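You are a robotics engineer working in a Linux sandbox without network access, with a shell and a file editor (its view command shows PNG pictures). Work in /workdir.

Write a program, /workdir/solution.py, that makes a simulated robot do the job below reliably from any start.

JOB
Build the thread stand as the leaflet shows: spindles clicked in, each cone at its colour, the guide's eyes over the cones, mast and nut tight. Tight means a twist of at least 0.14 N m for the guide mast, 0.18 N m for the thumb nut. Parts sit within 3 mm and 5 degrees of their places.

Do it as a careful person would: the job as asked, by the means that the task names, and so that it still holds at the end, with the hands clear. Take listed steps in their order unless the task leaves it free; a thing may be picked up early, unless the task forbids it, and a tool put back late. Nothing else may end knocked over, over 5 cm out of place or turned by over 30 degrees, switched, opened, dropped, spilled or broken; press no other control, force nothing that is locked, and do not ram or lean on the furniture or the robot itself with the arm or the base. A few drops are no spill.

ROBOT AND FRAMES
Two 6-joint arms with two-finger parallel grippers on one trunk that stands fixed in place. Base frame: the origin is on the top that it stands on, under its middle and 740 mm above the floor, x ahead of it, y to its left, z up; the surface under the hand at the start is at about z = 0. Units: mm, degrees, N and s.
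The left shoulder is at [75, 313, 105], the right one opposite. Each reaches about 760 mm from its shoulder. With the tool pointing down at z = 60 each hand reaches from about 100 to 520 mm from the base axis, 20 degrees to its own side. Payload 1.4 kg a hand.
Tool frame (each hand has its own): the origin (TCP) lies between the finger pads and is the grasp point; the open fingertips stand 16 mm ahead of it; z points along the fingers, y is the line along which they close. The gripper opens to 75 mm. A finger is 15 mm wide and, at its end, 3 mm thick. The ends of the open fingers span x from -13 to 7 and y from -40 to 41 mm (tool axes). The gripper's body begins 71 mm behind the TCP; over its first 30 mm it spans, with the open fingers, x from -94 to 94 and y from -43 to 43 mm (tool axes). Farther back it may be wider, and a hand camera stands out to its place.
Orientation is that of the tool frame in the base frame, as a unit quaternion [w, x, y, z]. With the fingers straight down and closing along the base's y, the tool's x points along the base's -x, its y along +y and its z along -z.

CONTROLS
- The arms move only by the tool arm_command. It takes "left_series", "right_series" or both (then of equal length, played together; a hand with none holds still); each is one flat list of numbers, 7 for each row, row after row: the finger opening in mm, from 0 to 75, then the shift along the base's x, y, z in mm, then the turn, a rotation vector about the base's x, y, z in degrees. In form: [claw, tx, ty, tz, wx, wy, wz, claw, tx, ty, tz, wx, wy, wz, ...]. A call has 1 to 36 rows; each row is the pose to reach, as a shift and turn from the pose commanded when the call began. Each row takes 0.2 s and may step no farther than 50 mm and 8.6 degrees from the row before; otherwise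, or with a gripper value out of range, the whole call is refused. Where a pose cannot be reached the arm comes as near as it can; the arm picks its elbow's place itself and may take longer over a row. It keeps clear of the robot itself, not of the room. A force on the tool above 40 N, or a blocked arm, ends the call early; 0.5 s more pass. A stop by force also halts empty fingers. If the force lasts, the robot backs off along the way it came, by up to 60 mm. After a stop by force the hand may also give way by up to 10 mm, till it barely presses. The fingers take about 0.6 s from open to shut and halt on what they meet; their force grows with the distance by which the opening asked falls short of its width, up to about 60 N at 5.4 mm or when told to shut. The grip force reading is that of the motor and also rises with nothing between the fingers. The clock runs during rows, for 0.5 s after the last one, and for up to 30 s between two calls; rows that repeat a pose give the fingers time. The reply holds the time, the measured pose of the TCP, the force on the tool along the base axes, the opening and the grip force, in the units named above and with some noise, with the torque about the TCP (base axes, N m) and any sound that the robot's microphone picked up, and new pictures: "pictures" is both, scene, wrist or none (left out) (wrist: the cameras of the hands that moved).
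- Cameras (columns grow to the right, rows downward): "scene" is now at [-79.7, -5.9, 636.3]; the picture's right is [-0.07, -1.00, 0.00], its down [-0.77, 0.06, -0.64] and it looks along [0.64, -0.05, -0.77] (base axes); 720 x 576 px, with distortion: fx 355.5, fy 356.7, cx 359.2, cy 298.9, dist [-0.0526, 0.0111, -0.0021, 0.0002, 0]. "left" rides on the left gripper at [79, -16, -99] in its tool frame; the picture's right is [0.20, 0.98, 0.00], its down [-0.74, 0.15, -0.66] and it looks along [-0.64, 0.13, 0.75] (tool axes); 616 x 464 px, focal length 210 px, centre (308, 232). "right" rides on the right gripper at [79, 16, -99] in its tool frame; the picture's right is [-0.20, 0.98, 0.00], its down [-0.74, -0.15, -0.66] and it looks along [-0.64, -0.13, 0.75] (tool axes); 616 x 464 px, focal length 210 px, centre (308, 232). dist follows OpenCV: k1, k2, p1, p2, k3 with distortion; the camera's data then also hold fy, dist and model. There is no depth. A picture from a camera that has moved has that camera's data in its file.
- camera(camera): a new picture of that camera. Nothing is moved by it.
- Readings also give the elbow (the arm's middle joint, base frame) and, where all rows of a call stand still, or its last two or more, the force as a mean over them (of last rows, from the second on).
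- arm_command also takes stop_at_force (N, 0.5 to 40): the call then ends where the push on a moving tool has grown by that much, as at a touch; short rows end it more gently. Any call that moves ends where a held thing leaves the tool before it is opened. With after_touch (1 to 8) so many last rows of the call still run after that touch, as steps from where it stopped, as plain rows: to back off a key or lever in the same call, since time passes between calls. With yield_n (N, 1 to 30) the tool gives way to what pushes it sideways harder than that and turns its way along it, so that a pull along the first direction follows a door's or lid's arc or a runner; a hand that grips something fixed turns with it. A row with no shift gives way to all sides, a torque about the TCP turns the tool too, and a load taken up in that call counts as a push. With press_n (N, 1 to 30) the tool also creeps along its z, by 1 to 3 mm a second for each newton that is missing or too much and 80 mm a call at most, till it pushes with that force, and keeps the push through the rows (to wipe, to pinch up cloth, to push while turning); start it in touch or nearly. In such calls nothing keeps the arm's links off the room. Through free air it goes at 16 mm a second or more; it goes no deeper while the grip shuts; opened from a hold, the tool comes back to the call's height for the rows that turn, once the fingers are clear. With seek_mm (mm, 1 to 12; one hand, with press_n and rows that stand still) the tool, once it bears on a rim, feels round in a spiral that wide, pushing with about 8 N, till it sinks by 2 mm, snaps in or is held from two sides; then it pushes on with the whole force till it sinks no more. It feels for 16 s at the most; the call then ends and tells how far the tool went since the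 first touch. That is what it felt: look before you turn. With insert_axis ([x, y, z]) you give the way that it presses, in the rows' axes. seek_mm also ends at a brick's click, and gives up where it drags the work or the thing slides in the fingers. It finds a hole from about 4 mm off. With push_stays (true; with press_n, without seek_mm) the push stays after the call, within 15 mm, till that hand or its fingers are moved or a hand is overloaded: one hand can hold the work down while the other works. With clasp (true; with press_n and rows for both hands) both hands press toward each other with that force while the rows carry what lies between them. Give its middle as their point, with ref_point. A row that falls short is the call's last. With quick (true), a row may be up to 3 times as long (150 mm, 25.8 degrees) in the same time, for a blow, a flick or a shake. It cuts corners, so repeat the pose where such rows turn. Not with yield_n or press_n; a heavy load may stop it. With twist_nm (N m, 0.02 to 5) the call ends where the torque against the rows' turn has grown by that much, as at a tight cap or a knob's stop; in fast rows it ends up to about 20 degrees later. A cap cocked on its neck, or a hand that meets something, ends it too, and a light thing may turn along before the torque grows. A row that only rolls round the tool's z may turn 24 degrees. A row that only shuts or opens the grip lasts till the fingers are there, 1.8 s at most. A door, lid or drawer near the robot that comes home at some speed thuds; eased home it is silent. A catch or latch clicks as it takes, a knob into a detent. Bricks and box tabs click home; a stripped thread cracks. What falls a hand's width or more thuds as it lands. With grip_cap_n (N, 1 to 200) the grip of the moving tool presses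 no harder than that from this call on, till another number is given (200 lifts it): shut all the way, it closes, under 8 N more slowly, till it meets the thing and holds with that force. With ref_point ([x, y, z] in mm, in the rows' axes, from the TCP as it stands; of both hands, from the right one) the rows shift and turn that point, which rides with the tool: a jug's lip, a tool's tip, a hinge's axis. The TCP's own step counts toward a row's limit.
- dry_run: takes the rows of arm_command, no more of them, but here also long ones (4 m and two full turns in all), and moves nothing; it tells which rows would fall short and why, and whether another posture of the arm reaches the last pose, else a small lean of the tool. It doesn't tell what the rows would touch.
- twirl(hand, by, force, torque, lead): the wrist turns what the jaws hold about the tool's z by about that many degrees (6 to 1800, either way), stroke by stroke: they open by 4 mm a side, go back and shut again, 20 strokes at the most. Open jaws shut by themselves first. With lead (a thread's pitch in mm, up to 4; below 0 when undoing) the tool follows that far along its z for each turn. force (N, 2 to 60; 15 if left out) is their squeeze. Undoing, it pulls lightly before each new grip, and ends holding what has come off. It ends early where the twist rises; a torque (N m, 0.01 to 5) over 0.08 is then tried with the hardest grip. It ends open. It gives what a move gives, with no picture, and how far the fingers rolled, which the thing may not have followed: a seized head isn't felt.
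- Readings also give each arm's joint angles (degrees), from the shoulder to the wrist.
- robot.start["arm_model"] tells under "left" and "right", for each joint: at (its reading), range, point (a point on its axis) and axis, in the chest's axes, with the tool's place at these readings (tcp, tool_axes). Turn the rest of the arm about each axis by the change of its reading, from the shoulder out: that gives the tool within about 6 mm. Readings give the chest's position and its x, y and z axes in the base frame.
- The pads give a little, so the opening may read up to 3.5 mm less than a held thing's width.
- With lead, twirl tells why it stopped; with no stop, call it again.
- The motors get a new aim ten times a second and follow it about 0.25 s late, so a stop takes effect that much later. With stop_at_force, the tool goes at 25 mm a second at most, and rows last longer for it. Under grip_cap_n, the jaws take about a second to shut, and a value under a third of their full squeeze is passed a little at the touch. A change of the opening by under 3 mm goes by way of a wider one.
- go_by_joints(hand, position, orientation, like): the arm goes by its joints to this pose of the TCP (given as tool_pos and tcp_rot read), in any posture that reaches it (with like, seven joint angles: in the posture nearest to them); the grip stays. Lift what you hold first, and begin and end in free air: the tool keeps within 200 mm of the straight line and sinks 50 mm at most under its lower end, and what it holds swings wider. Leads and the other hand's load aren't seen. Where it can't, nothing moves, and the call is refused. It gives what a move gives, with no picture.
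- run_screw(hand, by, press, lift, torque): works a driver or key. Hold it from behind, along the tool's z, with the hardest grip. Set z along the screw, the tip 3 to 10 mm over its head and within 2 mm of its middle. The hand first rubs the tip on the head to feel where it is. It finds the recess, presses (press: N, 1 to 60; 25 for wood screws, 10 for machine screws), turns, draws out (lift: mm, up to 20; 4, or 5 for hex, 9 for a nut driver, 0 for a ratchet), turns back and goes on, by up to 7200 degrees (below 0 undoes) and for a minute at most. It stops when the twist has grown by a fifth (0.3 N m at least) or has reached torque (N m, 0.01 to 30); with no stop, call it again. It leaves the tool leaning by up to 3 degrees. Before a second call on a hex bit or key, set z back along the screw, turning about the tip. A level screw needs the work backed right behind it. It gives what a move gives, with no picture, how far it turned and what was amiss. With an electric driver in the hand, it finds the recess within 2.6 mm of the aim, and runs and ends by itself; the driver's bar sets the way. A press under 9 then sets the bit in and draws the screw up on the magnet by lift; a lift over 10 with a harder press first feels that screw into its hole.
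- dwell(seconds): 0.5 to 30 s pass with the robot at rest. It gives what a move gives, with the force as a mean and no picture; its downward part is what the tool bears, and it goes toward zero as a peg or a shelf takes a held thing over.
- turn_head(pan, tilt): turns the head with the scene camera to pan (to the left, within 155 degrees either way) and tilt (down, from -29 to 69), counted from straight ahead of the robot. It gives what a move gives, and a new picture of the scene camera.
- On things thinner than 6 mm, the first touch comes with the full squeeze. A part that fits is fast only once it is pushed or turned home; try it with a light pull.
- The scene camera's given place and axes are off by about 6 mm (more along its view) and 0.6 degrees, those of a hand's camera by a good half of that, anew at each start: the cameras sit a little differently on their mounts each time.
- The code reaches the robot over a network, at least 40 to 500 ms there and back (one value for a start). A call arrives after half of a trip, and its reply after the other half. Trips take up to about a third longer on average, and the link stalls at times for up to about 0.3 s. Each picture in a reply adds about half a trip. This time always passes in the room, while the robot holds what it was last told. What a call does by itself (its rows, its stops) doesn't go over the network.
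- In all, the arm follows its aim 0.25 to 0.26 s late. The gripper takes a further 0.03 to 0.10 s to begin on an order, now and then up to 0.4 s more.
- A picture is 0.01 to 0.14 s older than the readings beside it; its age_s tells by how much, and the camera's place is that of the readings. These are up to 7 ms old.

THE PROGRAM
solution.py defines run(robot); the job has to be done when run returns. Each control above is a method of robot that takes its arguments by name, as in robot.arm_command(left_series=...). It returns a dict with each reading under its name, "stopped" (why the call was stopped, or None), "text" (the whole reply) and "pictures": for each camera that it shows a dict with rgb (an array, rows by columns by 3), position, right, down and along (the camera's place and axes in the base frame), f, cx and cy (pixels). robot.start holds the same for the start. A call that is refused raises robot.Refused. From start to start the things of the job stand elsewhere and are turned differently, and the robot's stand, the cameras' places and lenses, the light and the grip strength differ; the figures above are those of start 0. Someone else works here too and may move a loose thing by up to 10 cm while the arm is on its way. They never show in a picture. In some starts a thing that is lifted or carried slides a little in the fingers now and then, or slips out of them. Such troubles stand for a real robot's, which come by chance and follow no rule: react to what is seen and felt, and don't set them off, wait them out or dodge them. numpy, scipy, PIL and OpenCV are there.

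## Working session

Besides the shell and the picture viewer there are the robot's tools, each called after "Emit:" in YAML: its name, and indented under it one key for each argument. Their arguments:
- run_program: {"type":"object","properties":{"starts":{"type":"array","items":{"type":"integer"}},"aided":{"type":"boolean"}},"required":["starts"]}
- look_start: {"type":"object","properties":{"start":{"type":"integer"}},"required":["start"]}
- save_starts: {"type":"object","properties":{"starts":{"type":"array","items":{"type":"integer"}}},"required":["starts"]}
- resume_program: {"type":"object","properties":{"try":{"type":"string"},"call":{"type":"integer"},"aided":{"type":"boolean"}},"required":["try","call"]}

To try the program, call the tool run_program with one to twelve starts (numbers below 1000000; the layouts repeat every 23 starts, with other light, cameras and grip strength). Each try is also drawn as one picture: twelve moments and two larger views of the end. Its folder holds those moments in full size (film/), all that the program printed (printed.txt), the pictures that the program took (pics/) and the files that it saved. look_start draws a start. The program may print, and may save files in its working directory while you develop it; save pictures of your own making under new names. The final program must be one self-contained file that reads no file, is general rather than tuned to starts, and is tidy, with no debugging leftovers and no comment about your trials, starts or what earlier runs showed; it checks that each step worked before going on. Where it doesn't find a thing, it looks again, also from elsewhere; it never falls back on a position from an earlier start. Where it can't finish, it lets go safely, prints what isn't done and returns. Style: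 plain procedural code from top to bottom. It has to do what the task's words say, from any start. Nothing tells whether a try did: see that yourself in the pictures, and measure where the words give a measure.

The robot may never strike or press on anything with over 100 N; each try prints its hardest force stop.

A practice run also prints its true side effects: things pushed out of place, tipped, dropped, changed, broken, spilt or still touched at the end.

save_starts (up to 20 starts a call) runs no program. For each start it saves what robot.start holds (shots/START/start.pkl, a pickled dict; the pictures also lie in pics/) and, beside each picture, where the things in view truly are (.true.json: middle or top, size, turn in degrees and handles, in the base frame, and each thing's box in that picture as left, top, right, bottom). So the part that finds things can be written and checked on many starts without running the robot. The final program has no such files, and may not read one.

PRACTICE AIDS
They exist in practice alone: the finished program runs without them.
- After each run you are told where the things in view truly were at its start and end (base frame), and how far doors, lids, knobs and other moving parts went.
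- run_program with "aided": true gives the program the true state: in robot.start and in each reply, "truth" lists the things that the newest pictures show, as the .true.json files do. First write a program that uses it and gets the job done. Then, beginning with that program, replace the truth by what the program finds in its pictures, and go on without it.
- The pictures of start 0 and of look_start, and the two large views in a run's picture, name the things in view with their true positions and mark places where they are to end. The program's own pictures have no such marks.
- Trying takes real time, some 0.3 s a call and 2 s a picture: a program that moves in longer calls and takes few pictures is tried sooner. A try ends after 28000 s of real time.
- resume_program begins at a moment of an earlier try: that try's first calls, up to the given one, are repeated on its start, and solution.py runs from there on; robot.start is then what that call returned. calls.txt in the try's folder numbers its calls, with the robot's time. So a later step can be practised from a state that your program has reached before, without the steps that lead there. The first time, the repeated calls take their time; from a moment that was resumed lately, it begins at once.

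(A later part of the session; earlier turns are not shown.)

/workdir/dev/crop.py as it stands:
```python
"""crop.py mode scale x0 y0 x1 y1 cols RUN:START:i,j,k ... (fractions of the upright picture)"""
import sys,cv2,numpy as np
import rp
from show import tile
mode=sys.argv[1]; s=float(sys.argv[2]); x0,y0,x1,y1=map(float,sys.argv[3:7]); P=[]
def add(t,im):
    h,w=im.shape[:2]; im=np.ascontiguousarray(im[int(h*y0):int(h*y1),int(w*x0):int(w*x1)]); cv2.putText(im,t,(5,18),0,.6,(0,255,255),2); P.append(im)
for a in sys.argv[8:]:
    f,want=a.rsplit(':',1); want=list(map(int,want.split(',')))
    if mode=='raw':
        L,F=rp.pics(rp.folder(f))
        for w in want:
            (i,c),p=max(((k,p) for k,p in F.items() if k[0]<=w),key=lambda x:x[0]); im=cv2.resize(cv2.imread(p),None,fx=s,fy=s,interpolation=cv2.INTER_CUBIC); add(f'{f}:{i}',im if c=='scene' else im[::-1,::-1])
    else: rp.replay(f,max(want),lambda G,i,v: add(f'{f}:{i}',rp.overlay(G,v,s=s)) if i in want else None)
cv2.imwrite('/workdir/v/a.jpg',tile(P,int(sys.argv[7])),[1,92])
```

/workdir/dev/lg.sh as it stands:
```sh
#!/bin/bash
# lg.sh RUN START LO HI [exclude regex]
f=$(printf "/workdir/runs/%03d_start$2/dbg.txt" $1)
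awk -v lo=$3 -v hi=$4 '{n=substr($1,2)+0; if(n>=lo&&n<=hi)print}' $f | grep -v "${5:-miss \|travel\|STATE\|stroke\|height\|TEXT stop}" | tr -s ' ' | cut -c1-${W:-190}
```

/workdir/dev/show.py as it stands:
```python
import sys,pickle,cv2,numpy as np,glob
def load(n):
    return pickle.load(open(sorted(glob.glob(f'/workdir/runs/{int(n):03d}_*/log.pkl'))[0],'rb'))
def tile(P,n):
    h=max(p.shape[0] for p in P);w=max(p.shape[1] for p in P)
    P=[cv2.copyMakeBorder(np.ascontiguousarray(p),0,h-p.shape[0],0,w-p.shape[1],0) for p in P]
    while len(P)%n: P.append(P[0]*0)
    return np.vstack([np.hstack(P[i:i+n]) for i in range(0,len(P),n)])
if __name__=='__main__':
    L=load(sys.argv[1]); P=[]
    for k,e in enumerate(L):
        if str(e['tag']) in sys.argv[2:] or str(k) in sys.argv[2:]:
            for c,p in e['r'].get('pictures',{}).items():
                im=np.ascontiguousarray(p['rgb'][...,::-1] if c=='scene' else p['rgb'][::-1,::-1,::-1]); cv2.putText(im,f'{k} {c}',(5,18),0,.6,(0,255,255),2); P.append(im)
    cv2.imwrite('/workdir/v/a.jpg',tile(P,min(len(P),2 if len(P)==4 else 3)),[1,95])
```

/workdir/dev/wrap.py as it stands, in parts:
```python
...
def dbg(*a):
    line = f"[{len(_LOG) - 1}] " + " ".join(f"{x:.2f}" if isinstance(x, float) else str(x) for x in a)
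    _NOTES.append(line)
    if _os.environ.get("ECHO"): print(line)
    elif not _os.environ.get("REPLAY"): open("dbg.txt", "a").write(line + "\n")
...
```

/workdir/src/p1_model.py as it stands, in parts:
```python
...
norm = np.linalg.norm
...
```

View /workdir/v/a.jpg

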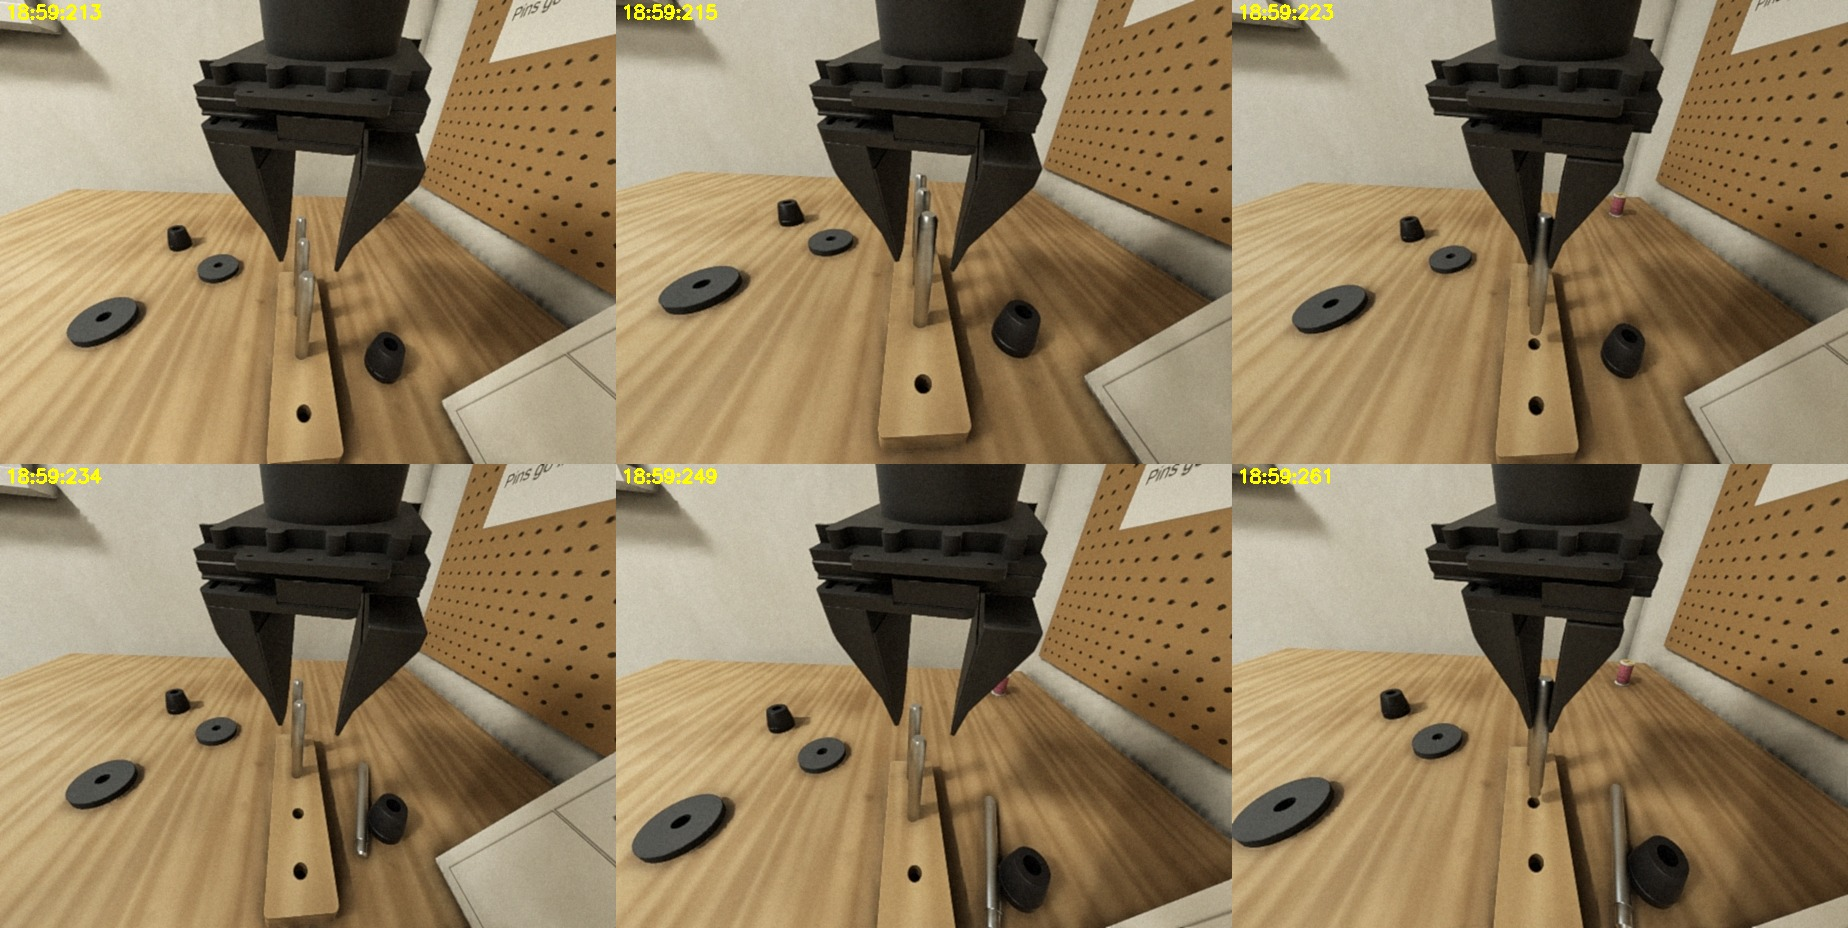

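```bash
cd /workdir && grep "TROUBLE\|PLAN\|REGRASP" runs/018_start85/dbg.txt | tr -s ' ' | cut -c1-120; W=110 dev/lg.sh 18 85 150 420 "miss \|travel\|STATE\|stroke\|height\|TEXT stop\|look\|held" | head -80
```

```text
[52] PLAN mast right 0.60 40.00 [ 203.01 -394.43 -0.06] [0. 0. 0.]
[145] PLAN spindle 0 right 1.32 50.00 [449.11 148.3 9.03] [ 56. -56. -11.]
[174] PLAN spindle 3 left 1.48 50.00 [467.86 278.91 9.08] [ 56. 56. -11.]
[204] PLAN spindle 1 right 1.12 50.00 [455.21 191.79 9.03] [-56. -56. -11.]
[342] TROUBLE the spindle does not go on
[467] TROUBLE the spindle does not go on
[485] PLAN spindle 1 left 7.14 75.00 [ 84.59 -57.36 6.01] [-56. -56. -11.]
[489] TROUBLE the spindle is not where it was
[507] PLAN spindle 1 left 6.48 75.00 [88.66 34.27 6.02] [-56. -56. -11.]
[590] TROUBLE the spindle does not go on
[608] PLAN spindle 1 left 8.64 75.00 [ 94.3 -62.13 6.01] [-56. -56. -11.]
[643] PLAN spindle 2 left 0.34 40.00 [463.31 235.21 9.04] [-56. 56. -11.]
[667] PLAN pad 2 right 3.46 40.00 [157.48 148.92 0.01] [ 56. -56. 0.]
[679] TROUBLE the right arm was stopped: stopped in row 3 (right hand): the force on the tool passed its limit at 40 N (
[687] PLAN pad 0 right 3.48 40.00 [279.73 154.59 -0. ] [ 56. -56. 0.]
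[711] PLAN pad 3 left 3.28 40.00 [553.87 83.21 -0.02] [56. 56. 0.]
[736] PLAN pad 2 right 1.69 40.00 [157.39 148.95 0.02] [-56. -56. 0.]
[765] PLAN pad 1 left 2.51 40.00 [532.49 -14.08 -0. ] [-56. 56. 0.]
[790] PLAN adapter 1 right 2.96 40.00 [236.08 254.24 0.02] [ 56. -56. 10.]
[816] PLAN adapter 0 left 2.60 40.00 [382.46 260.42 -0.02] [56. 56. 10.]
[843] PLAN adapter 3 left 3.13 40.00 [318.4 310.25 0.03] [-56. -56. 10.]
[866] PLAN adapter 2 left 2.00 40.00 [215.96 400.17 -0.01] [-56. 56. 10.]
[889] PLAN blue right 0.92 50.00 [ 369.81 -373.56 0.06] [ 56. -56. 10.]
[915] PLAN red right 2.36 30.00 [ 487.98 -353.68 0.01] [56. 56. 10.]
[947] PLAN green right 0.35 40.00 [ 536.4 -113.38 -0.01] [-56. -56. 10.]
[974] PLAN yellow right 0.63 50.00 [ 501.11 -507.6 0.03] [-56. 56. 10.]
[997] PLAN guide right 1.27 40.00 [ 347.41 -231.13 0.15] [ 0. 0. 165.]
[1010] TROUBLE the right arm was stopped: stopped in row 9 (right hand): the held thing left the tool; the commanded pos
[1029] PLAN guide right 1.28 40.00 [ 362.95 -219.91 0. ] [ 0. 0. 165.]
[1119] TROUBLE the guide does not go on
[1137] PLAN guide right 1.13 40.00 [ 432.39 -321.1 0.01] [ 0. 0. 165.]
[1162] PLAN nut left 0.48 40.00 [ 249.08 -262.99 -0.18] [ 0. 0. 181.]
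[152] gap 10.60 [-0.38 -0.11 -0.57]
[152] draw 0.12 [-0.32 0.28 -0.01]
[154] drawn 17.60 [-0.04 -0.05 -0. 0.02 -0.03 -0.08] 0
[159] aim [0. 0.] [0. 0.]
[162] lowered [ 5.21 1.53 -0.17] [ 0.5 -0.4 2. ]
[164] aim [0. 0.] [0. 0.]
[166] lowered [ 0.04 0.05 -8.06] [-0.9 0.3 -1.1]
[167] seen at [ 0.29 -0.29 -8.52] 0.03
[169] TEXT heard: snap
[169] press 6 [-4.2 -2.3 10.8] [-0.37 0. -1.92]
[173] PLACED spindle 0 True [-0.01 0. -1.5 ] 0.07 -0.25
[174] glance []
[174] PLAN spindle 3 left 1.48 50.00 [467.86 278.91 9.08] [ 56. 56. -11.]
[184] gap 10.60 [ 0.2 -0.08 0.17]
[184] draw 0.10 [-0.09 -0.02 0. ]
[186] drawn 21.37 [-0.02 -0.03 -0. -0. -0.01 0.02] 0
[191] aim [0. 0.] [0. 0.]
[196] lowered [-0.72 1.01 -7.61] [ 0.2 0.5 -0.5]
[197] seen at [ 0.2 0.21 -11.08] 0.29
[199] TEXT heard: snap
[199] press 6 [-0.7 2.1 8.7] [-0.27 -0.24 -5.69]
[203] PLACED spindle 3 True [-0.02 0.03 -0.03] 0.07 -29.97
[204] glance []
[204] PLAN spindle 1 right 1.12 50.00 [455.21 191.79 9.03] [-56. -56. -11.]
[216] gap 10.60 [0.32 0.15 1.22]
[216] draw 0.04 [ 0.45 -0.11 0.11]
[218] drawn 24.82 [-0.03 -0.04 0. 0.01 -0.01 -0.02] 0
[223] aim [0. 0.] [0. 0.]
[231] TEXT heard: snap
[231] lowered [5.36 3.69 4.82] [-3. -1.4 5.8]
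[233] aim [0. 0.] [0. 0.]
[241] lowered [3.09 2.1 5.03] [-10. -6.8 13.1]
[243] aim [0. 0.] [0. 0.]
[251] lowered [2.99 2.48 4.95] [-12.7 -9.6 17.7]
[253] aim [0. 0.] [0. 0.]
[261] lowered [3.31 2.34 5.17] [-11.7 -7.1 16.8]
[263] aim [0. 0.] [0. 0.]
[271] lowered [3.92 2.45 5.51] [-12.4 -7.7 18.7]
[273] aim [0. 0.] [0. 0.]
[281] lowered [3.57 2.94 4.98] [-12.7 -7.8 17.9]
[283] aim [0. 0.] [0. 0.]
[291] lowered [3.93 3.44 4.82] [-11.4 -8.6 17.3]
[293] aim [0. 0.] [0. 0.]
[301] lowered [3.76 3.18 4.56] [-12.6 -8.5 19. ]
[303] aim [0. 0.] [0. 0.]
[311] lowered [4.04 3.09 4.53] [-9.3 -6.7 17.6]
[313] aim [0. 0.] [0. 0.]
[321] lowered [4.17 3.55 4.23] [-12.1 -7.9 17.7]
[323] aim [0. 0.] [0. 0.]
[331] lowered [4.09 3.72 3.73] [-8.5 -6.2 15. ]
[333] aim [0. 0.] [0. 0.]
[341] lowered [4.74 3.36 3.48] [-8.3 -6.2 16.1]
[342] TROUBLE the spindle does not go on
[348] aim [0. 0.] [0. 0.]
[356] lowered [5.1 2.81 5.78] [-14.5 -9.8 20. ]
[358] aim [0. 0.] [0. 0.]
[366] lowered [5.63 2.88 5.35] [-11.3 -7.9 17.3]
[368] aim [0. 0.] [0. 0.]
[376] lowered [5.04 3.49 4.84] [-11.9 -7.7 17.4]
[378] aim [0. 0.] [0. 0.]
[386] lowered [5. 3.38 4.53] [-10.7 -5.2 17.7]
[388] aim [0. 0.] [0. 0.]
[396] lowered [5.23 3.3 4.34] [-8.9 -5.6 16.9]
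[398] aim [0. 0.] [0. 0.]
[406] lowered [5.39 3.09 4.3 ] [-7.9 -6.1 15.4]
[408] aim [0. 0.] [0. 0.]
[416] lowered [5.62 3.82 4.02] [-11.2 -7.3 16.3]
[418] aim [0. 0.] [0. 0.]
```

```bash
cd /workdir && dev/lg.sh 18 85 0 60 "miss \|travel\|STATE\|find"; dev/lg.sh 18 85 204 234 "travel\|STATE"; cd dev; export OMP_NUM_THREADS=1 OPENBLAS_NUM_THREADS=1; python3 crop.py fit 1 0 0 1 1 3 18:85:8,207,209,218,221,223
```

```text
[6] look scene 
[9] look left plate:Y(0.98/0.67/1.0/0.9) pad 0:Y adapter 0:Y pad 3:Y pad 1:Y nut:Y guide:Y rack:Y
[12] look left plate:Y(0.99/0.82/1.0/1.5) guide:Y pad 0:Y adapter 1:Y blue:Y green:Y pad 1:Y adapter 0:Y adapter 3:Y red:Y pad 3:Y rack:Y
[15] look left plate:?() pad 0:Y adapter 1:Y adapter 0:Y adapter 3:Y pad 3:Y adapter 2:Y rack:Y
[18] look left plate:Y(0.98/0.51/0.7/0.4) adapter 3:Y adapter 1:Y adapter 0:Y pad 0:Y pad 2:Y pad 3:Y pad 1:Y rack:Y
[21] look left plate:Y(1.00/0.90/0.3/0.6) adapter 3:Y adapter 0:Y pad 3:Y pad 1:Y green:Y rack:Y
[24] look left plate:Y(0.94/0.74/0.8/0.5) pad 1:Y green:Y guide:Y nut:Y blue:Y mast:Y
[27] look left plate:Y(0.98/0.90/0.7/0.3) guide:Y pad 1:Y nut:Y green:Y pad 3:Y blue:Y
[33] look right plate:Y(0.98/0.71/1.0/1.4) guide:Y blue:Y red:Y pad 2:Y pad 0:Y green:Y pad 1:Y
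[36] look right plate:Y(0.97/0.78/1.0/2.0) pad 0:Y nut:Y adapter 0:Y guide:Y pad 1:Y pad 3:Y green:Y blue:Y rack:Y
[39] look right plate:?() guide:Y nut:Y blue:Y red:Y yellow:Y mast:Y
[42] look right plate:Y(0.94/0.38/1.0/2.0) blue:Y nut:Y yellow:Y red:Y guide:Y mast:Y
[45] look right plate:Y(0.99/0.88/0.3/0.8) guide:Y blue:Y red:Y yellow:Y green:Y pad 1:Y
[48] look right plate:Y(0.97/0.81/0.8/0.6) green:Y pad 1:Y pad 3:Y pad 0:Y pad 2:Y adapter 0:Y adapter 1:Y adapter 3:Y rack:Y
[51] look right plate:Y(0.92/0.87/0.7/1.0) guide:Y pad 0:Y pad 1:Y green:Y pad 3:Y adapter 0:Y adapter 3:Y
[51] missing []
[52] glance []
[52] PLAN mast right 0.60 40.00 [ 203.01 -394.43 -0.06] [0. 0. 0.]
[55] look right mast:Y(0.88/0.78/0.7/0.9)
[57] look right mast:Y(0.87/0.73/0.9/0.7)
[59] gap 26.20 [ 0.1 -0.45 -0.59]
[204] glance []
[204] PLAN spindle 1 right 1.12 50.00 [455.21 191.79 9.03] [-56. -56. -11.]
[210] look right rack:Y(0.72/0.58/0.9/1.0) spindle 1:Y(0.80/0.61/0.9/0.1) adapter 0:Y pad 3:Y
[212] look right spindle 1:Y(0.93/0.72/0.9/1.0)
[212] miss [-0.65 0.7 2.98] [ 0.41 -0.23 0.13]
[213] miss [ 0.38 -0.96 -2.88] [ 0.04 -0.41 -0.3 ]
[214] miss [-0.9 1.03 0.88] [ 0.47 -0.23 0.28]
[215] miss [0.11 0.26 1.21] [ 0.33 -0.34 -0.21]
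[216] gap 10.60 [0.32 0.15 1.22]
[216] draw 0.04 [ 0.45 -0.11 0.11]
[218] look right spindle 1:Y(0.87/0.64/0.7/0.9)
[218] held 10.60 0 [ 0.65 0.42 -0.91 -0.15 0.51 0.3 ]
[218] drawn 24.82 [-0.03 -0.04 0. 0.01 -0.01 -0.02] 0
[221] look right spindle 1:Y(0.68/0.60/0.7/1.3) plate:Y(0.86/0.66/0.6/1.0)
[221] held 10.20 0 [ 0.37 -0.28 -0.18 0.14 0.26 -0.13]
[223] look right spindle 1:Y(0.74/0.61/0.7/0.7) plate:Y(0.85/0.64/0.7/0.7)
[223] held 10.20 0 [ 0.14 -0.12 -0.02 0.06 0.08 -0.08]
[223] aim [0. 0.] [0. 0.]
[223] miss [-5.82 -3.26 -3.49] [-0.41 1.24 0.25]
[224] miss [-5.69 -3.55 -4.17] [-0.79 1.15 0.87]
[225] miss [-5.88 -3.13 -3.97] [-0.92 0.96 1.42]
[226] miss [-5.73 -3.18 -3.97] [-0.86 1. 1.22]
[227] miss [-5.47 -3.34 -3.87] [-0.92 0.96 1.19]
[228] miss [-5.39 -3.07 -3.92] [-0.83 0.93 1.21]
[229] miss [-5. -3.41 -3.91] [-0.91 0.92 1.11]
[231] TEXT heard: snap
[231] lowered [5.36 3.69 4.82] [-3. -1.4 5.8]
[233] look right spindle 1:Y(0.72/0.57/0.7/0.8 SLID) plate:Y(0.85/0.64/0.7/0.5)
[233] held 10.20 0 [-2.48 -0.07 -2.18 0.05 0. -0.06]
[233] aim [0. 0.] [0. 0.]
[233] miss [-1.66 -0.92 -5.29] [-0.21 0.37 -0.13]
[234] miss [-1.67 -1.38 -5.43] [-0.26 0.22 -0.04]
Done: mast.
calls 224 cpu 28 real 28
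```

View /workdir/v/a.jpg

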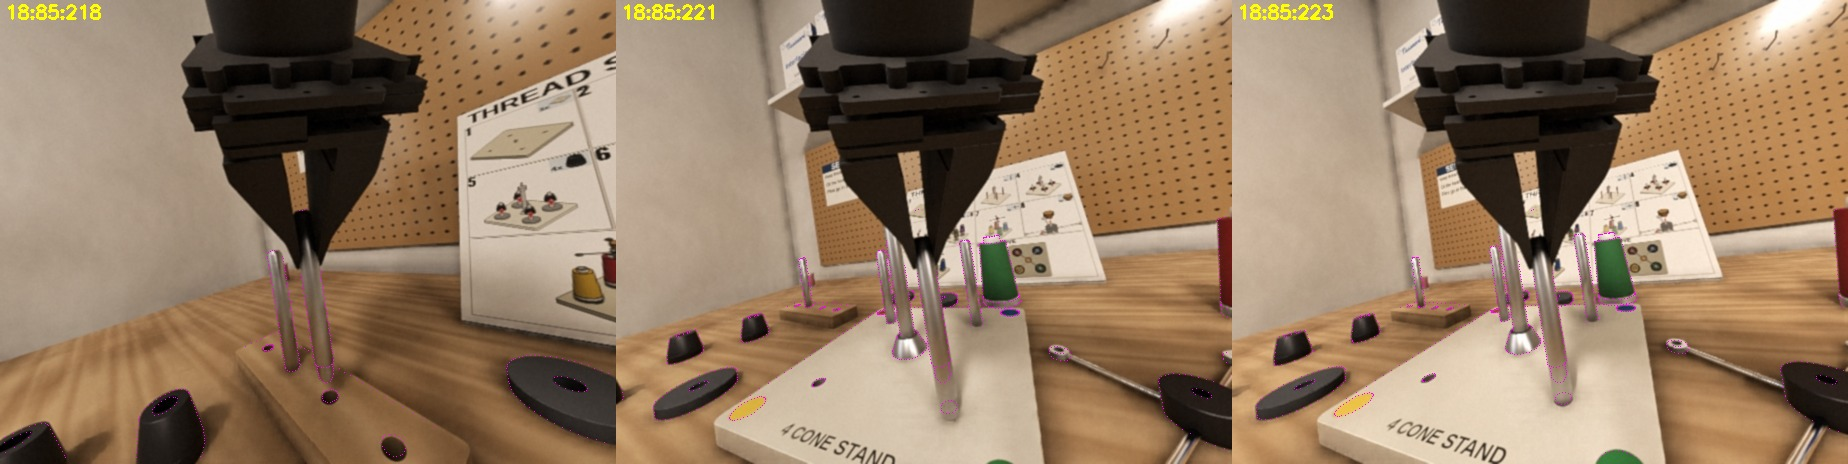

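```bash
cd /workdir/dev; export OMP_NUM_THREADS=1 OPENBLAS_NUM_THREADS=1; python3 crop.py raw 3 .41 .38 .6 .95 5 18:85:218,221,223,233,283; sed -n 280,335p ../src/p3_vision.py
```

```text
    shades = sum(cv2.remap(view["rgb"], np.float32(lines + k * aside), None, cv2.INTER_CUBIC) for k in (-1, 0, 1)) / 3
    slope = norm(shades[:, 2:] - shades[:, :-2], axis=2) / (norm(shades, axis=2).mean(1)[:, None] + 25)
    before, middle, after = slope[:, :-2], slope[:, 1:-1], slope[:, 2:]
    merit = np.sqrt(middle) * (middle >= before) * (middle > after) * np.exp(-0.5 * (steps[2:-2] / width) ** 2)
    best = np.arange(len(pixels)), merit.argmax(1)
    bend = np.minimum(before[best] - 2 * middle[best] + after[best], -1e-9)
    offsets = steps[2:-2][best[1]] + np.clip(0.25 * (before[best] - after[best]) / bend, -0.25, 0.25)
    return offsets, ramp(middle[best], 0.02, 0.09) * (merit[best] > 0)


def rough_fits(view, kind, pose, others, root):
    """A few poses, in units of the prior's spread, at which the outline matches best."""
    points, normals, tints, _ = outline(view, kind, pose, others, 4)
    if len(points) < 6:
        return []
    pixels, rates = pixel_rates(view, points, pose[0])
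    rates = np.float32(root.T @ rates.reshape(6, -1))
    span = np.sqrt((rates ** 2).sum() / len(points))
    seeds, scale = np.zeros((1, 6)), 1.3
    while span * scale > 0.8:
        count = len(SAMPLES) if span > 3 else 300
        trials = np.vstack([seeds, seeds[np.arange(count) % len(seeds)] + scale * SAMPLES[:count]])
        moves = (np.float32(trials) @ rates).reshape(len(trials), -1, 2)
        scores = match(view, np.float32(pixels) + moves, np.float32(normals), tints).mean(1) - 0.004 * (trials ** 2).sum(1)
        seeds = []
        while len(seeds) < 6 and scores.max() > -1:
            best = scores.argmax()
            seeds.append(trials[best])
            scores[((moves - moves[best]) ** 2).sum(2).mean(1) < 1.5 ** 2] = -1
        seeds, scale = np.array(seeds), scale / 2.5
    return list(seeds[:3])


def fine_fit(view, kind, pose, others, root, guess):
    """Slides the outline onto the picture's edges, from a guess in units of the prior's spread."""
    for width in (2.0, 1.5, 1.2):
        trial = nudged(pose, root @ guess)
        points, normals, tints, share = outline(view, kind, trial, others)
        if len(points) < 10:
            return None
        pixels, rates = pixel_rates(view, points, trial[0])
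        offsets, clear = edge_offsets(view, pixels, normals, width)
        design = np.c_[(rates * normals).sum(2).T @ root, np.full(len(points), 0.15 if tints.any() else 0.35)]
        wanted = offsets + design[:, :6] @ guess
        misses = offsets
        for _ in range(4):
            weights = clear / (1 + (misses / (0.4 * width)) ** 2) ** 2 / (0.45 ** 2 + 0.05 ** 2 * len(points))
            information = design.T @ (design * weights[:, None])
            pull = design.T @ (weights * wanted)
            solution = np.linalg.solve(information + np.eye(7), pull)
            misses = wanted - design @ solution
        guess = solution[:6]
    swell = information[:6, 6] / (information[6, 6] + 1)
    return dict(guess=guess, share=share, count=len(points), pose=nudged(pose, root @ guess),
                information=information[:6, :6] - np.outer(swell, information[6, :6]), pull=pull[:6] - swell * pull[6],
                snug=float(np.mean(np.minimum(2 * clear, 1) / (1 + (misses / 0.8) ** 4))),
```

View /workdir/v/a.jpg

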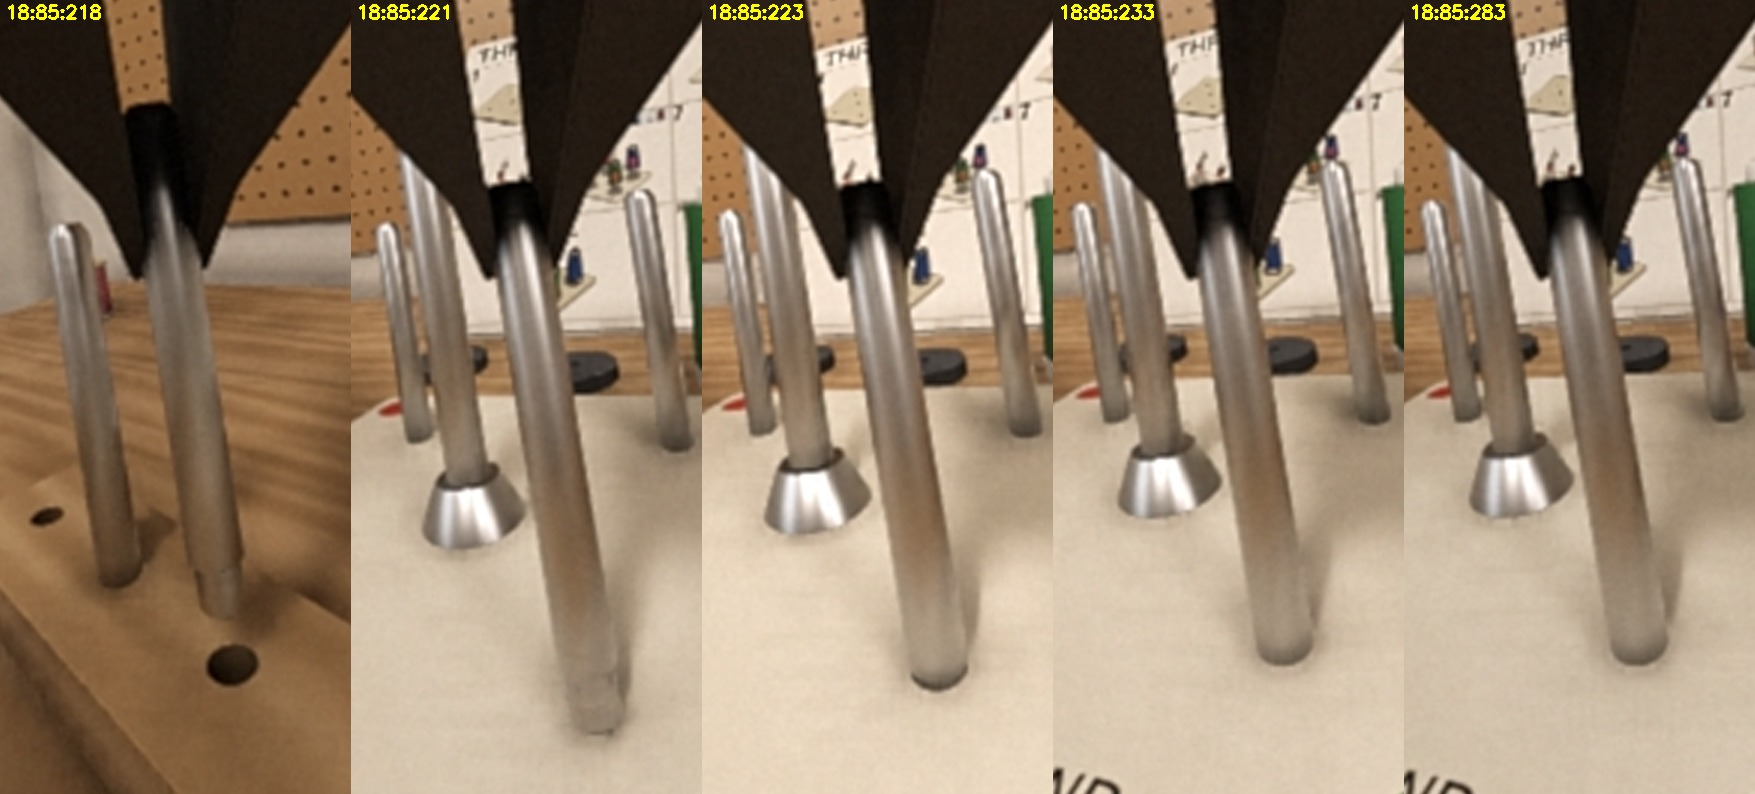

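```bash
cd /workdir; python3 - <<'EOF'
import glob,re,numpy as np
for d in sorted(glob.glob('runs/01[78]_*')):
    plan=''; prev=''
    for l in open(d+'/dbg.txt'):
        if 'PLAN' in l: w=l.split(); plan=' '.join(w[2:7])
        if ' held ' in l and 'STOP' not in l and 'TEXT' not in l and 'TROUBLE' not in l:
            n=[float(x) for x in re.findall(r'-?\d+\.\d*',l)]
            if np.linalg.norm(n[1:4])>2.6 or np.linalg.norm(n[4:7])>2.6: print(d[5:],l.split()[0],plan,n,prev.split('look')[-1].split(')')[0][6:].strip())
        if 'left the tool' in l and 'STOPPED' in l: print(d[5:],l.split()[0],plan,'OUT',' '.join(l.split()[4:6]))
        prev=l
EOF
```

```text
017_start47 [74] mast right 0.47 40.00 [ [26.9, 9.69, -1.19, -7.13, 0.31, 4.5, -0.36] mast:Y(0.82/0.63/0.8/5.3 SLID
017_start47 [817] spindle 3 left 1.54 50.00 [10.7, -2.53, 0.32, 1.43, 0.11, -0.18, 0.25] spindle 3:Y(0.66/0.49/0.7/1.3
017_start47 [829] spindle 3 left 1.54 50.00 [10.7, -5.03, 0.39, 0.64, 0.39, 8.78, -0.94] spindle 3:Y(0.73/0.58/0.7/2.7 SLID
017_start47 [836] spindle 3 left 1.54 50.00 [10.7, -3.14, 0.05, -0.47, 0.35, 4.31, -0.7] spindle 3:Y(0.71/0.57/0.6/1.4 SLID
017_start47 [887] spindle 2 left 1.57 50.00 [10.7, -3.34, 0.27, 0.65, 0.27, 4.47, -0.41] spindle 2:Y(0.75/0.58/0.7/1.6 SLID
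017_start47 [891] spindle 2 left 1.57 50.00 [10.7, -0.15, 0.18, 1.86, 0.09, -4.25, 0.63] spindle 2:Y(0.71/0.54/0.7/0.6
017_start49 [473] spindle 1 left 2.63 20.00 [10.6, 0.34, -0.15, 1.74, -0.5, -2.67, -1.1] spindle 1:Y(0.76/0.58/0.6/1.0
017_start49 [707] adapter 3 left 3.61 40.00 [33.2, 0.08, -0.26, 1.42, 0.14, 3.52, -0.11] adapter 3:Y(0.70/0.64/0.7/1.1 SLID
017_start49 [709] adapter 3 left 3.61 40.00 [33.2, -2.01, 0.18, 0.75, -0.14, -5.26, 0.1] adapter 3:Y(0.72/0.70/0.8/1.3 SLID
017_start49 [992] nut right 1.23 40.00 [ [28.3, 1.0, 0.06, -1.12, -0.06, 4.28, 0.08] nut:Y(0.71/0.51/0.7/1.0 SLID
017_start52 [509] yellow right 1.57 50.00 [ OUT row 9
017_start52 [612] guide right 1.85 40.00 [148.79 OUT row 11
017_start52 [693] nut left 0.52 40.00 [ [28.1, 0.21, -0.03, -0.01, -0.09, 4.08, 0.1] nut:Y(0.75/0.42/0.6/0.8 SLID
017_start54 [568] spindle 0 right 1.51 50.00 [10.6, 2.33, -0.38, -1.34, 0.45, -1.16, 0.05] spindle 0:Y(0.72/0.56/0.7/1.2
017_start54 [599] spindle 3 left 1.24 50.00 [10.8, -4.97, -0.83, 3.76, 0.38, 0.83, -0.51] spindle 3:Y(0.67/0.51/0.7/2.4
017_start54 [604] spindle 3 left 1.24 50.00 [10.6, 4.75, 0.51, -4.01, -0.45, -1.73, 0.59] spindle 3:Y(0.78/0.64/0.7/2.5 SLID
017_start54 [613] spindle 3 left 1.24 50.00 [10.8, 7.3, 0.47, -2.5, -0.0, -1.15, 0.05] spindle 3:Y(0.57/0.55/0.7/2.8 SLID
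017_start54 [635] spindle 3 left 1.24 50.00 [10.8, -6.4, 0.72, -2.79, 0.81, 4.36, -1.6] spindle 3:Y(0.50/0.45/0.7/3.3 SLID
017_start55 [455] adapter 1 left 2.81 40.00 [33.6, -0.0, -0.25, 1.58, 0.16, 3.51, -0.13] adapter 1:Y(0.78/0.74/0.7/1.1 SLID
017_start55 [459] adapter 1 left 2.81 40.00 [33.6, -1.52, 0.43, 0.28, 0.07, -5.08, 0.03] adapter 1:Y(0.75/0.75/0.8/1.4 SLID
017_start55 [505] adapter 2 left 3.72 40.00 [33.0, 0.01, -0.37, 0.86, 0.12, 3.31, 0.19] adapter 2:Y(0.83/0.66/0.7/1.3
017_start55 [720] nut right 0.57 40.00 [ [28.2, 0.7, -0.29, -0.48, -0.28, 3.39, 0.32] nut:Y(0.77/0.41/0.7/1.1 SLID
017_start58 [69] mast right 0.22 40.00 [ [26.4, -0.45, -0.58, 4.64, 0.2, -1.09, -0.15] mast:Y(0.92/0.70/0.8/2.3 SLID
017_start58 [76] mast right 0.22 40.00 [ [26.4, 6.45, -0.12, -5.35, 0.02, 3.04, -0.02] mast:Y(0.88/0.68/0.8/2.9 SLID
017_start58 [221] spindle 1 left 1.41 50.00 [10.6, -2.48, -0.01, 1.4, -0.15, -0.34, -0.11] spindle 1:Y(0.80/0.67/0.7/1.3
017_start58 [458] adapter 2 left 3.02 40.00 [33.3, 0.45, 0.04, 0.93, 0.09, 4.9, -0.11] adapter 2:Y(0.71/0.68/0.7/1.0 SLID
017_start58 [498] adapter 0 left 2.02 40.00 [32.0, 0.31, -0.26, 1.05, 0.15, 3.59, 0.2] adapter 0:Y(0.77/0.73/0.7/1.2
017_start58 [593] green right 0.14 40.00 [ [41.9, -0.39, -0.07, 0.1, -0.06, 2.73, 0.07] green:Y(0.78/0.59/0.9/0.6 SLID
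017_start58 [650] guide right 1.35 30.00 [ [29.4, 0.63, 0.41, -1.02, -2.74, 0.09, 0.24] guide:Y(0.64/0.52/0.7/1.3 SLID
017_start59 [70] mast left 0.18 40.00 [ [26.3, 7.45, 0.53, -6.6, -0.15, 3.68, 0.19] mast:Y(0.83/0.63/0.8/3.7 SLID
017_start59 [597] spindle 0 left 2.78 40.00 [10.7, 0.5, -0.15, -0.18, 1.57, 1.15, 2.0] spindle 0:Y(0.84/0.72/0.7/1.4
017_start59 [627] spindle 1 left 2.58 20.00 [10.7, 0.62, -0.17, -0.43, -1.14, -12.98, -0.19] spindle 1:Y(0.82/0.61/0.6/2.7 SLID
017_start59 [630] spindle 1 left 2.58 20.00 [10.7, -0.23, -0.06, 3.62, 0.68, 9.82, -0.64] spindle 1:Y(0.73/0.55/0.8/2.2 SLID
017_start59 [641] spindle 1 left 2.58 20.00 [10.7, 0.51, 0.03, -1.68, 0.51, 4.13, -0.23] spindle 1:Y(0.84/0.55/0.7/1.0 SLID
017_start59 [664] spindle 2 left 1.82 20.00 [10.7, 1.39, 0.14, -5.15, -1.01, -7.24, 0.17] spindle 2:Y(0.85/0.68/0.7/2.3 SLID
017_start59 [667] spindle 2 left 1.82 20.00 [10.7, -0.51, -0.15, 3.75, 0.87, 1.64, 2.56] spindle 2:Y(0.79/0.58/0.7/2.5
017_start63 [333] pad 3 left 7.07 -30.00 OUT row 25
017_start63 [353] pad 3 left 3.11 40.00 OUT row 15
017_start63 [401] adapter 3 left 3.86 40.00 [33.5, -0.07, -0.15, 2.41, -0.18, 3.23, 0.2] adapter 3:Y(0.75/0.63/0.7/1.1 SLID
017_start63 [405] adapter 3 left 3.86 40.00 [33.4, -1.79, 0.63, 0.22, 0.26, -5.93, 0.03] adapter 3:Y(0.72/0.70/0.8/1.9 SLID
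017_start63 [449] adapter 2 left 1.50 40.00 [33.9, 0.51, -0.46, 1.37, -0.16, 4.7, 0.24] adapter 2:Y(0.70/0.70/0.7/1.5 SLID
017_start63 [649] nut right 1.31 40.00 [ OUT row 10
017_start63 [676] nut right 1.38 40.00 [ OUT row 8
017_start65 [414] spindle 3 left 2.13 20.00 [10.6, 6.36, -0.13, 0.09, 0.09, 5.91, -0.04] spindle 3:Y(0.73/0.63/0.7/2.4 SLID
017_start65 [419] spindle 3 left 2.13 20.00 [10.6, -3.27, 0.08, -0.05, 0.04, -2.53, -0.03] spindle 3:Y(0.80/0.58/0.7/1.2 SLID
017_start65 [423] spindle 3 left 2.13 20.00 [10.6, -2.75, 0.28, -0.22, -0.34, -2.95, 0.07] spindle 3:Y(0.83/0.58/0.7/1.3 SLID
017_start68 [1706] adapter 0 left 3.17 40.00 [34.1, -0.27, -0.24, 2.03, -0.29, 5.37, 0.39] adapter 0:Y(0.76/0.74/0.8/1.4 SLID
017_start68 [1888] nut left 0.45 40.00 [ [28.1, 0.58, -0.02, -0.37, -0.02, 4.41, 0.02] nut:Y(0.75/0.49/0.7/0.9 SLID
018_start47 [81] mast right 0.48 40.00 [ [26.9, 8.47, -0.65, -5.69, 0.16, 3.82, -0.18] mast:Y(0.86/0.62/0.8/0.9 SLID
018_start47 [406] adapter 3 left 2.85 40.00 [33.2, 0.22, -0.01, 1.34, -0.07, 4.1, -0.14] adapter 3:Y(0.84/0.69/0.7/1.8
018_start47 [411] adapter 3 left 2.85 40.00 [33.2, -2.62, 0.11, 1.3, 0.12, -7.2, 0.28] adapter 3:Y(0.77/0.66/0.7/1.9 SLID
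018_start47 [418] adapter 3 left 2.85 40.00 [33.2, 1.65, -0.04, 0.04, 0.38, 6.93, 0.61] adapter 3:Y(0.79/0.56/0.7/1.5 SLID
018_start47 [501] red left 0.90 50.00 [ [43.5, -1.97, 0.44, 1.81, -0.04, -1.14, 0.26] red:Y(0.73/0.41/0.9/1.6 SLID
018_start47 [640] guide left 0.83 40.00 [ [28.7, -0.95, 0.15, 0.35, -5.67, -0.99, -6.05] guide:Y(0.56/0.49/0.8/2.0
018_start48 [59] mast left 1.73 80.00 [ [26.9, -0.79, 0.69, 2.47, -1.61, -0.77, -0.01] mast:Y(0.76/0.62/0.5/1.1
018_start48 [555] adapter 0 right 1.47 40.00 [33.6, -0.59, -0.02, 0.51, 0.3, 2.97, 0.6] adapter 0:Y(0.86/0.72/0.7/1.4
018_start53 [224] spindle 2 left 0.62 40.00 OUT row 6
018_start53 [264] spindle 2 left 6.59 -50.00 [10.3, 1.3, 0.96, 1.81, 1.22, -3.53, -1.18] spindle 2:Y(0.93/0.72/0.3/2.1 SLID
018_start53 [450] adapter 2 left 2.48 40.00 [33.4, 0.31, -0.03, 0.77, 0.18, 3.34, 0.24] adapter 2:Y(0.82/0.75/0.7/1.2
018_start53 [474] adapter 3 left 2.97 40.00 [31.7, 0.56, 0.01, 0.75, 0.62, 3.18, 0.96] adapter 3:Y(0.85/0.78/0.7/1.1
018_start53 [498] adapter 1 left 1.44 40.00 [34.1, 0.41, -0.06, 0.91, -0.24, 3.68, -0.41] adapter 1:Y(0.78/0.73/0.7/1.5
018_start54 [451] adapter 0 right 2.89 40.00 [33.9, 1.19, 0.02, -0.07, -0.06, 4.21, -0.04] adapter 0:Y(0.87/0.76/0.7/0.9 SLID
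018_start54 [473] adapter 2 left 2.55 40.00 [34.1, 0.65, -0.12, 0.66, 0.75, 3.04, 1.08] adapter 2:Y(0.83/0.74/0.7/1.1
018_start54 [498] adapter 3 left 2.93 40.00 [33.4, -0.07, -0.09, 0.51, -0.4, 2.49, -0.75] adapter 3:Y(0.89/0.76/0.7/1.2
018_start54 [522] adapter 1 left 1.24 40.00 [33.9, 0.0, -0.07, 0.6, 0.17, 2.82, 0.2] adapter 1:Y(0.81/0.75/0.7/1.1
018_start54 [575] red right 2.04 30.00 [ [42.0, 1.46, -1.64, -1.78, -0.49, 1.26, -3.2] red:Y(0.82/0.57/0.9/2.3
018_start54 [649] green right 0.13 40.00 [ [43.6, 1.94, 0.17, -2.1, 0.29, 1.35, 0.59] green:Y(0.80/0.58/0.8/1.0
018_start54 [673] yellow right 0.76 50.00 [ [41.6, 3.09, 0.66, -2.9, 0.52, 1.64, 0.98] yellow:Y(0.82/0.49/0.9/2.0
018_start59 [56] mast left 0.19 40.00 [ OUT row 9
018_start63 [204] spindle 1 left 2.05 20.00 [10.7, 1.28, 0.26, 2.93, -0.15, 0.07, 0.04] spindle 1:Y(0.93/0.65/0.6/0.9 SLID
018_start63 [208] spindle 1 left 2.05 20.00 [10.7, -1.28, -0.0, -3.11, 0.05, -0.05, -0.03] spindle 1:Y(0.95/0.66/0.5/0.9 SLID
018_start63 [376] adapter 3 left 3.28 40.00 [33.4, -0.38, 0.01, 0.78, 0.17, 2.8, 0.31] adapter 3:Y(0.89/0.73/0.7/1.4
018_start63 [434] adapter 2 left 1.24 40.00 [33.9, 0.73, -0.07, 0.74, 0.03, 3.89, -0.12] adapter 2:Y(0.83/0.71/0.7/1.3 SLID
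018_start63 [456] adapter 0 left 2.31 40.00 [33.5, 0.83, -0.07, 0.61, 0.04, 4.31, -0.15] adapter 0:Y(0.86/0.71/0.7/1.3 SLID
018_start63 [479] red left 5.67 70.00 [ OUT row 11
018_start73 [59] mast left 0.08 50.00 [193.01 [26.8, -3.58, -0.72, 3.55, 1.66, -1.57, 1.04] mast:Y(0.94/0.74/0.7/1.0
018_start73 [232] spindle 1 left 2.36 40.00 [10.6, 2.07, 0.2, 2.37, -0.11, 0.0, 0.1] spindle 1:Y(0.93/0.75/0.6/0.8 SLID
018_start73 [477] adapter 3 left 1.88 40.00 [34.1, -0.42, -0.1, 0.69, 0.02, 3.05, -0.05] adapter 3:Y(0.88/0.79/0.7/1.4
018_start74 [57] mast right 0.05 50.00 [ [27.0, -4.18, -0.92, 3.51, 0.2, -1.86, -0.25] mast:Y(0.92/0.77/0.7/1.0
018_start74 [420] adapter 0 right 3.24 40.00 [32.3, -0.03, 0.01, 1.03, -0.2, 3.34, -0.29] adapter 0:Y(0.79/0.72/0.7/1.6
018_start74 [450] adapter 3 left 1.19 40.00 [31.9, -0.06, -0.12, 1.09, 0.34, 3.91, 0.39] adapter 3:Y(0.80/0.74/0.7/1.8
018_start74 [479] adapter 2 left 2.50 40.00 [32.7, 0.92, -0.15, 0.8, -0.11, 4.55, -0.52] adapter 2:Y(0.84/0.68/0.7/1.5 SLID
018_start74 [502] red left 1.25 60.00 [ [42.9, 0.56, -0.07, -1.27, -1.84, 1.38, -1.28] red:Y(0.83/0.48/0.9/1.2
018_start74 [676] guide left 0.94 40.00 [ [29.6, -0.1, -0.43, 0.59, 2.6, -0.49, -0.18] guide:Y(0.58/0.43/0.8/0.9 SLID
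018_start74 [703] guide left 0.94 40.00 [ [29.6, -0.83, 0.37, -0.6, -2.63, 0.45, -1.64] guide:Y(0.60/0.43/0.8/1.0
018_start79 [63] mast right 0.06 50.00 [ [26.9, -2.67, 0.07, 1.13, -1.6, -0.8, -1.23] mast:Y(0.92/0.74/0.7/1.4
018_start79 [460] adapter 2 left 2.64 40.00 [33.2, -0.7, -0.05, 0.93, 0.41, 2.57, 0.63] adapter 2:Y(0.90/0.74/0.7/1.7
018_start79 [508] adapter 3 left 2.61 40.00 [31.8, -1.19, -0.13, 1.01, -0.12, 3.15, -0.26] adapter 3:Y(0.86/0.78/0.7/2.2
018_start79 [665] guide right 0.83 40.00 [ [29.6, 0.01, -0.04, -0.14, 1.54, 1.09, 1.82] guide:Y(0.57/0.45/0.8/0.6
018_start83 [171] spindle 0 left 1.50 50.00 [10.5, 2.2, 0.08, 1.82, -0.04, -0.0, 0.04] spindle 0:Y(0.92/0.75/0.6/0.7 SLID
018_start83 [197] spindle 3 left 1.68 20.00 [10.5, 1.91, 0.01, 4.18, -0.01, 0.09, 0.01] spindle 3:Y(0.93/0.68/0.6/1.2 SLID
018_start84 [381] adapter 0 left 1.99 40.00 [33.4, 0.8, 0.04, 0.16, 0.19, 3.5, 0.41] adapter 0:Y(0.88/0.77/0.7/0.8 SLID
018_start84 [473] yellow left 1.33 50.00 [ OUT row 9
018_start84 [612] nut left 2.96 40.00 [ OUT row 24
018_start85 [197] spindle 3 left 1.48 50.00 [10.6, 2.84, 0.06, 2.58, 0.03, -0.23, 0.04] spindle 3:Y(0.93/0.75/0.6/1.1 SLID
018_start85 [233] spindle 1 right 1.12 50.00 [10.2, -2.48, -0.07, -2.18, 0.05, 0.0, -0.06] spindle 1:Y(0.72/0.57/0.7/0.8 SLID
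018_start85 [346] spindle 1 right 1.12 50.00 [10.6, -2.44, 0.01, -2.27, -0.06, -0.08, 0.01] spindle 1:Y(0.70/0.57/0.6/1.0 SLID
018_start85 [619] spindle 1 left 8.64 75.00 [10.6, 2.5, 0.38, -1.35, -0.3, 2.1, 0.11] spindle 1:Y(0.96/0.75/0.7/1.8
018_start85 [852] adapter 3 left 3.13 40.00 [34.2, 0.76, -0.12, 0.67, -0.03, 2.92, -0.12] adapter 3:Y(0.83/0.80/0.7/1.0
018_start85 [880] adapter 2 left 2.00 40.00 [33.9, -1.12, 0.07, 0.24, 0.08, -3.65, 0.14] adapter 2:Y(0.84/0.72/0.7/0.8 SLID
018_start85 [1009] guide right 1.27 40.00 [ OUT row 9
018_start85 [1081] guide right 1.28 40.00 [ [29.1, -0.32, 0.17, 0.32, -3.04, -0.32, -1.83] guide:Y(0.69/0.51/0.7/1.0 SLID
```

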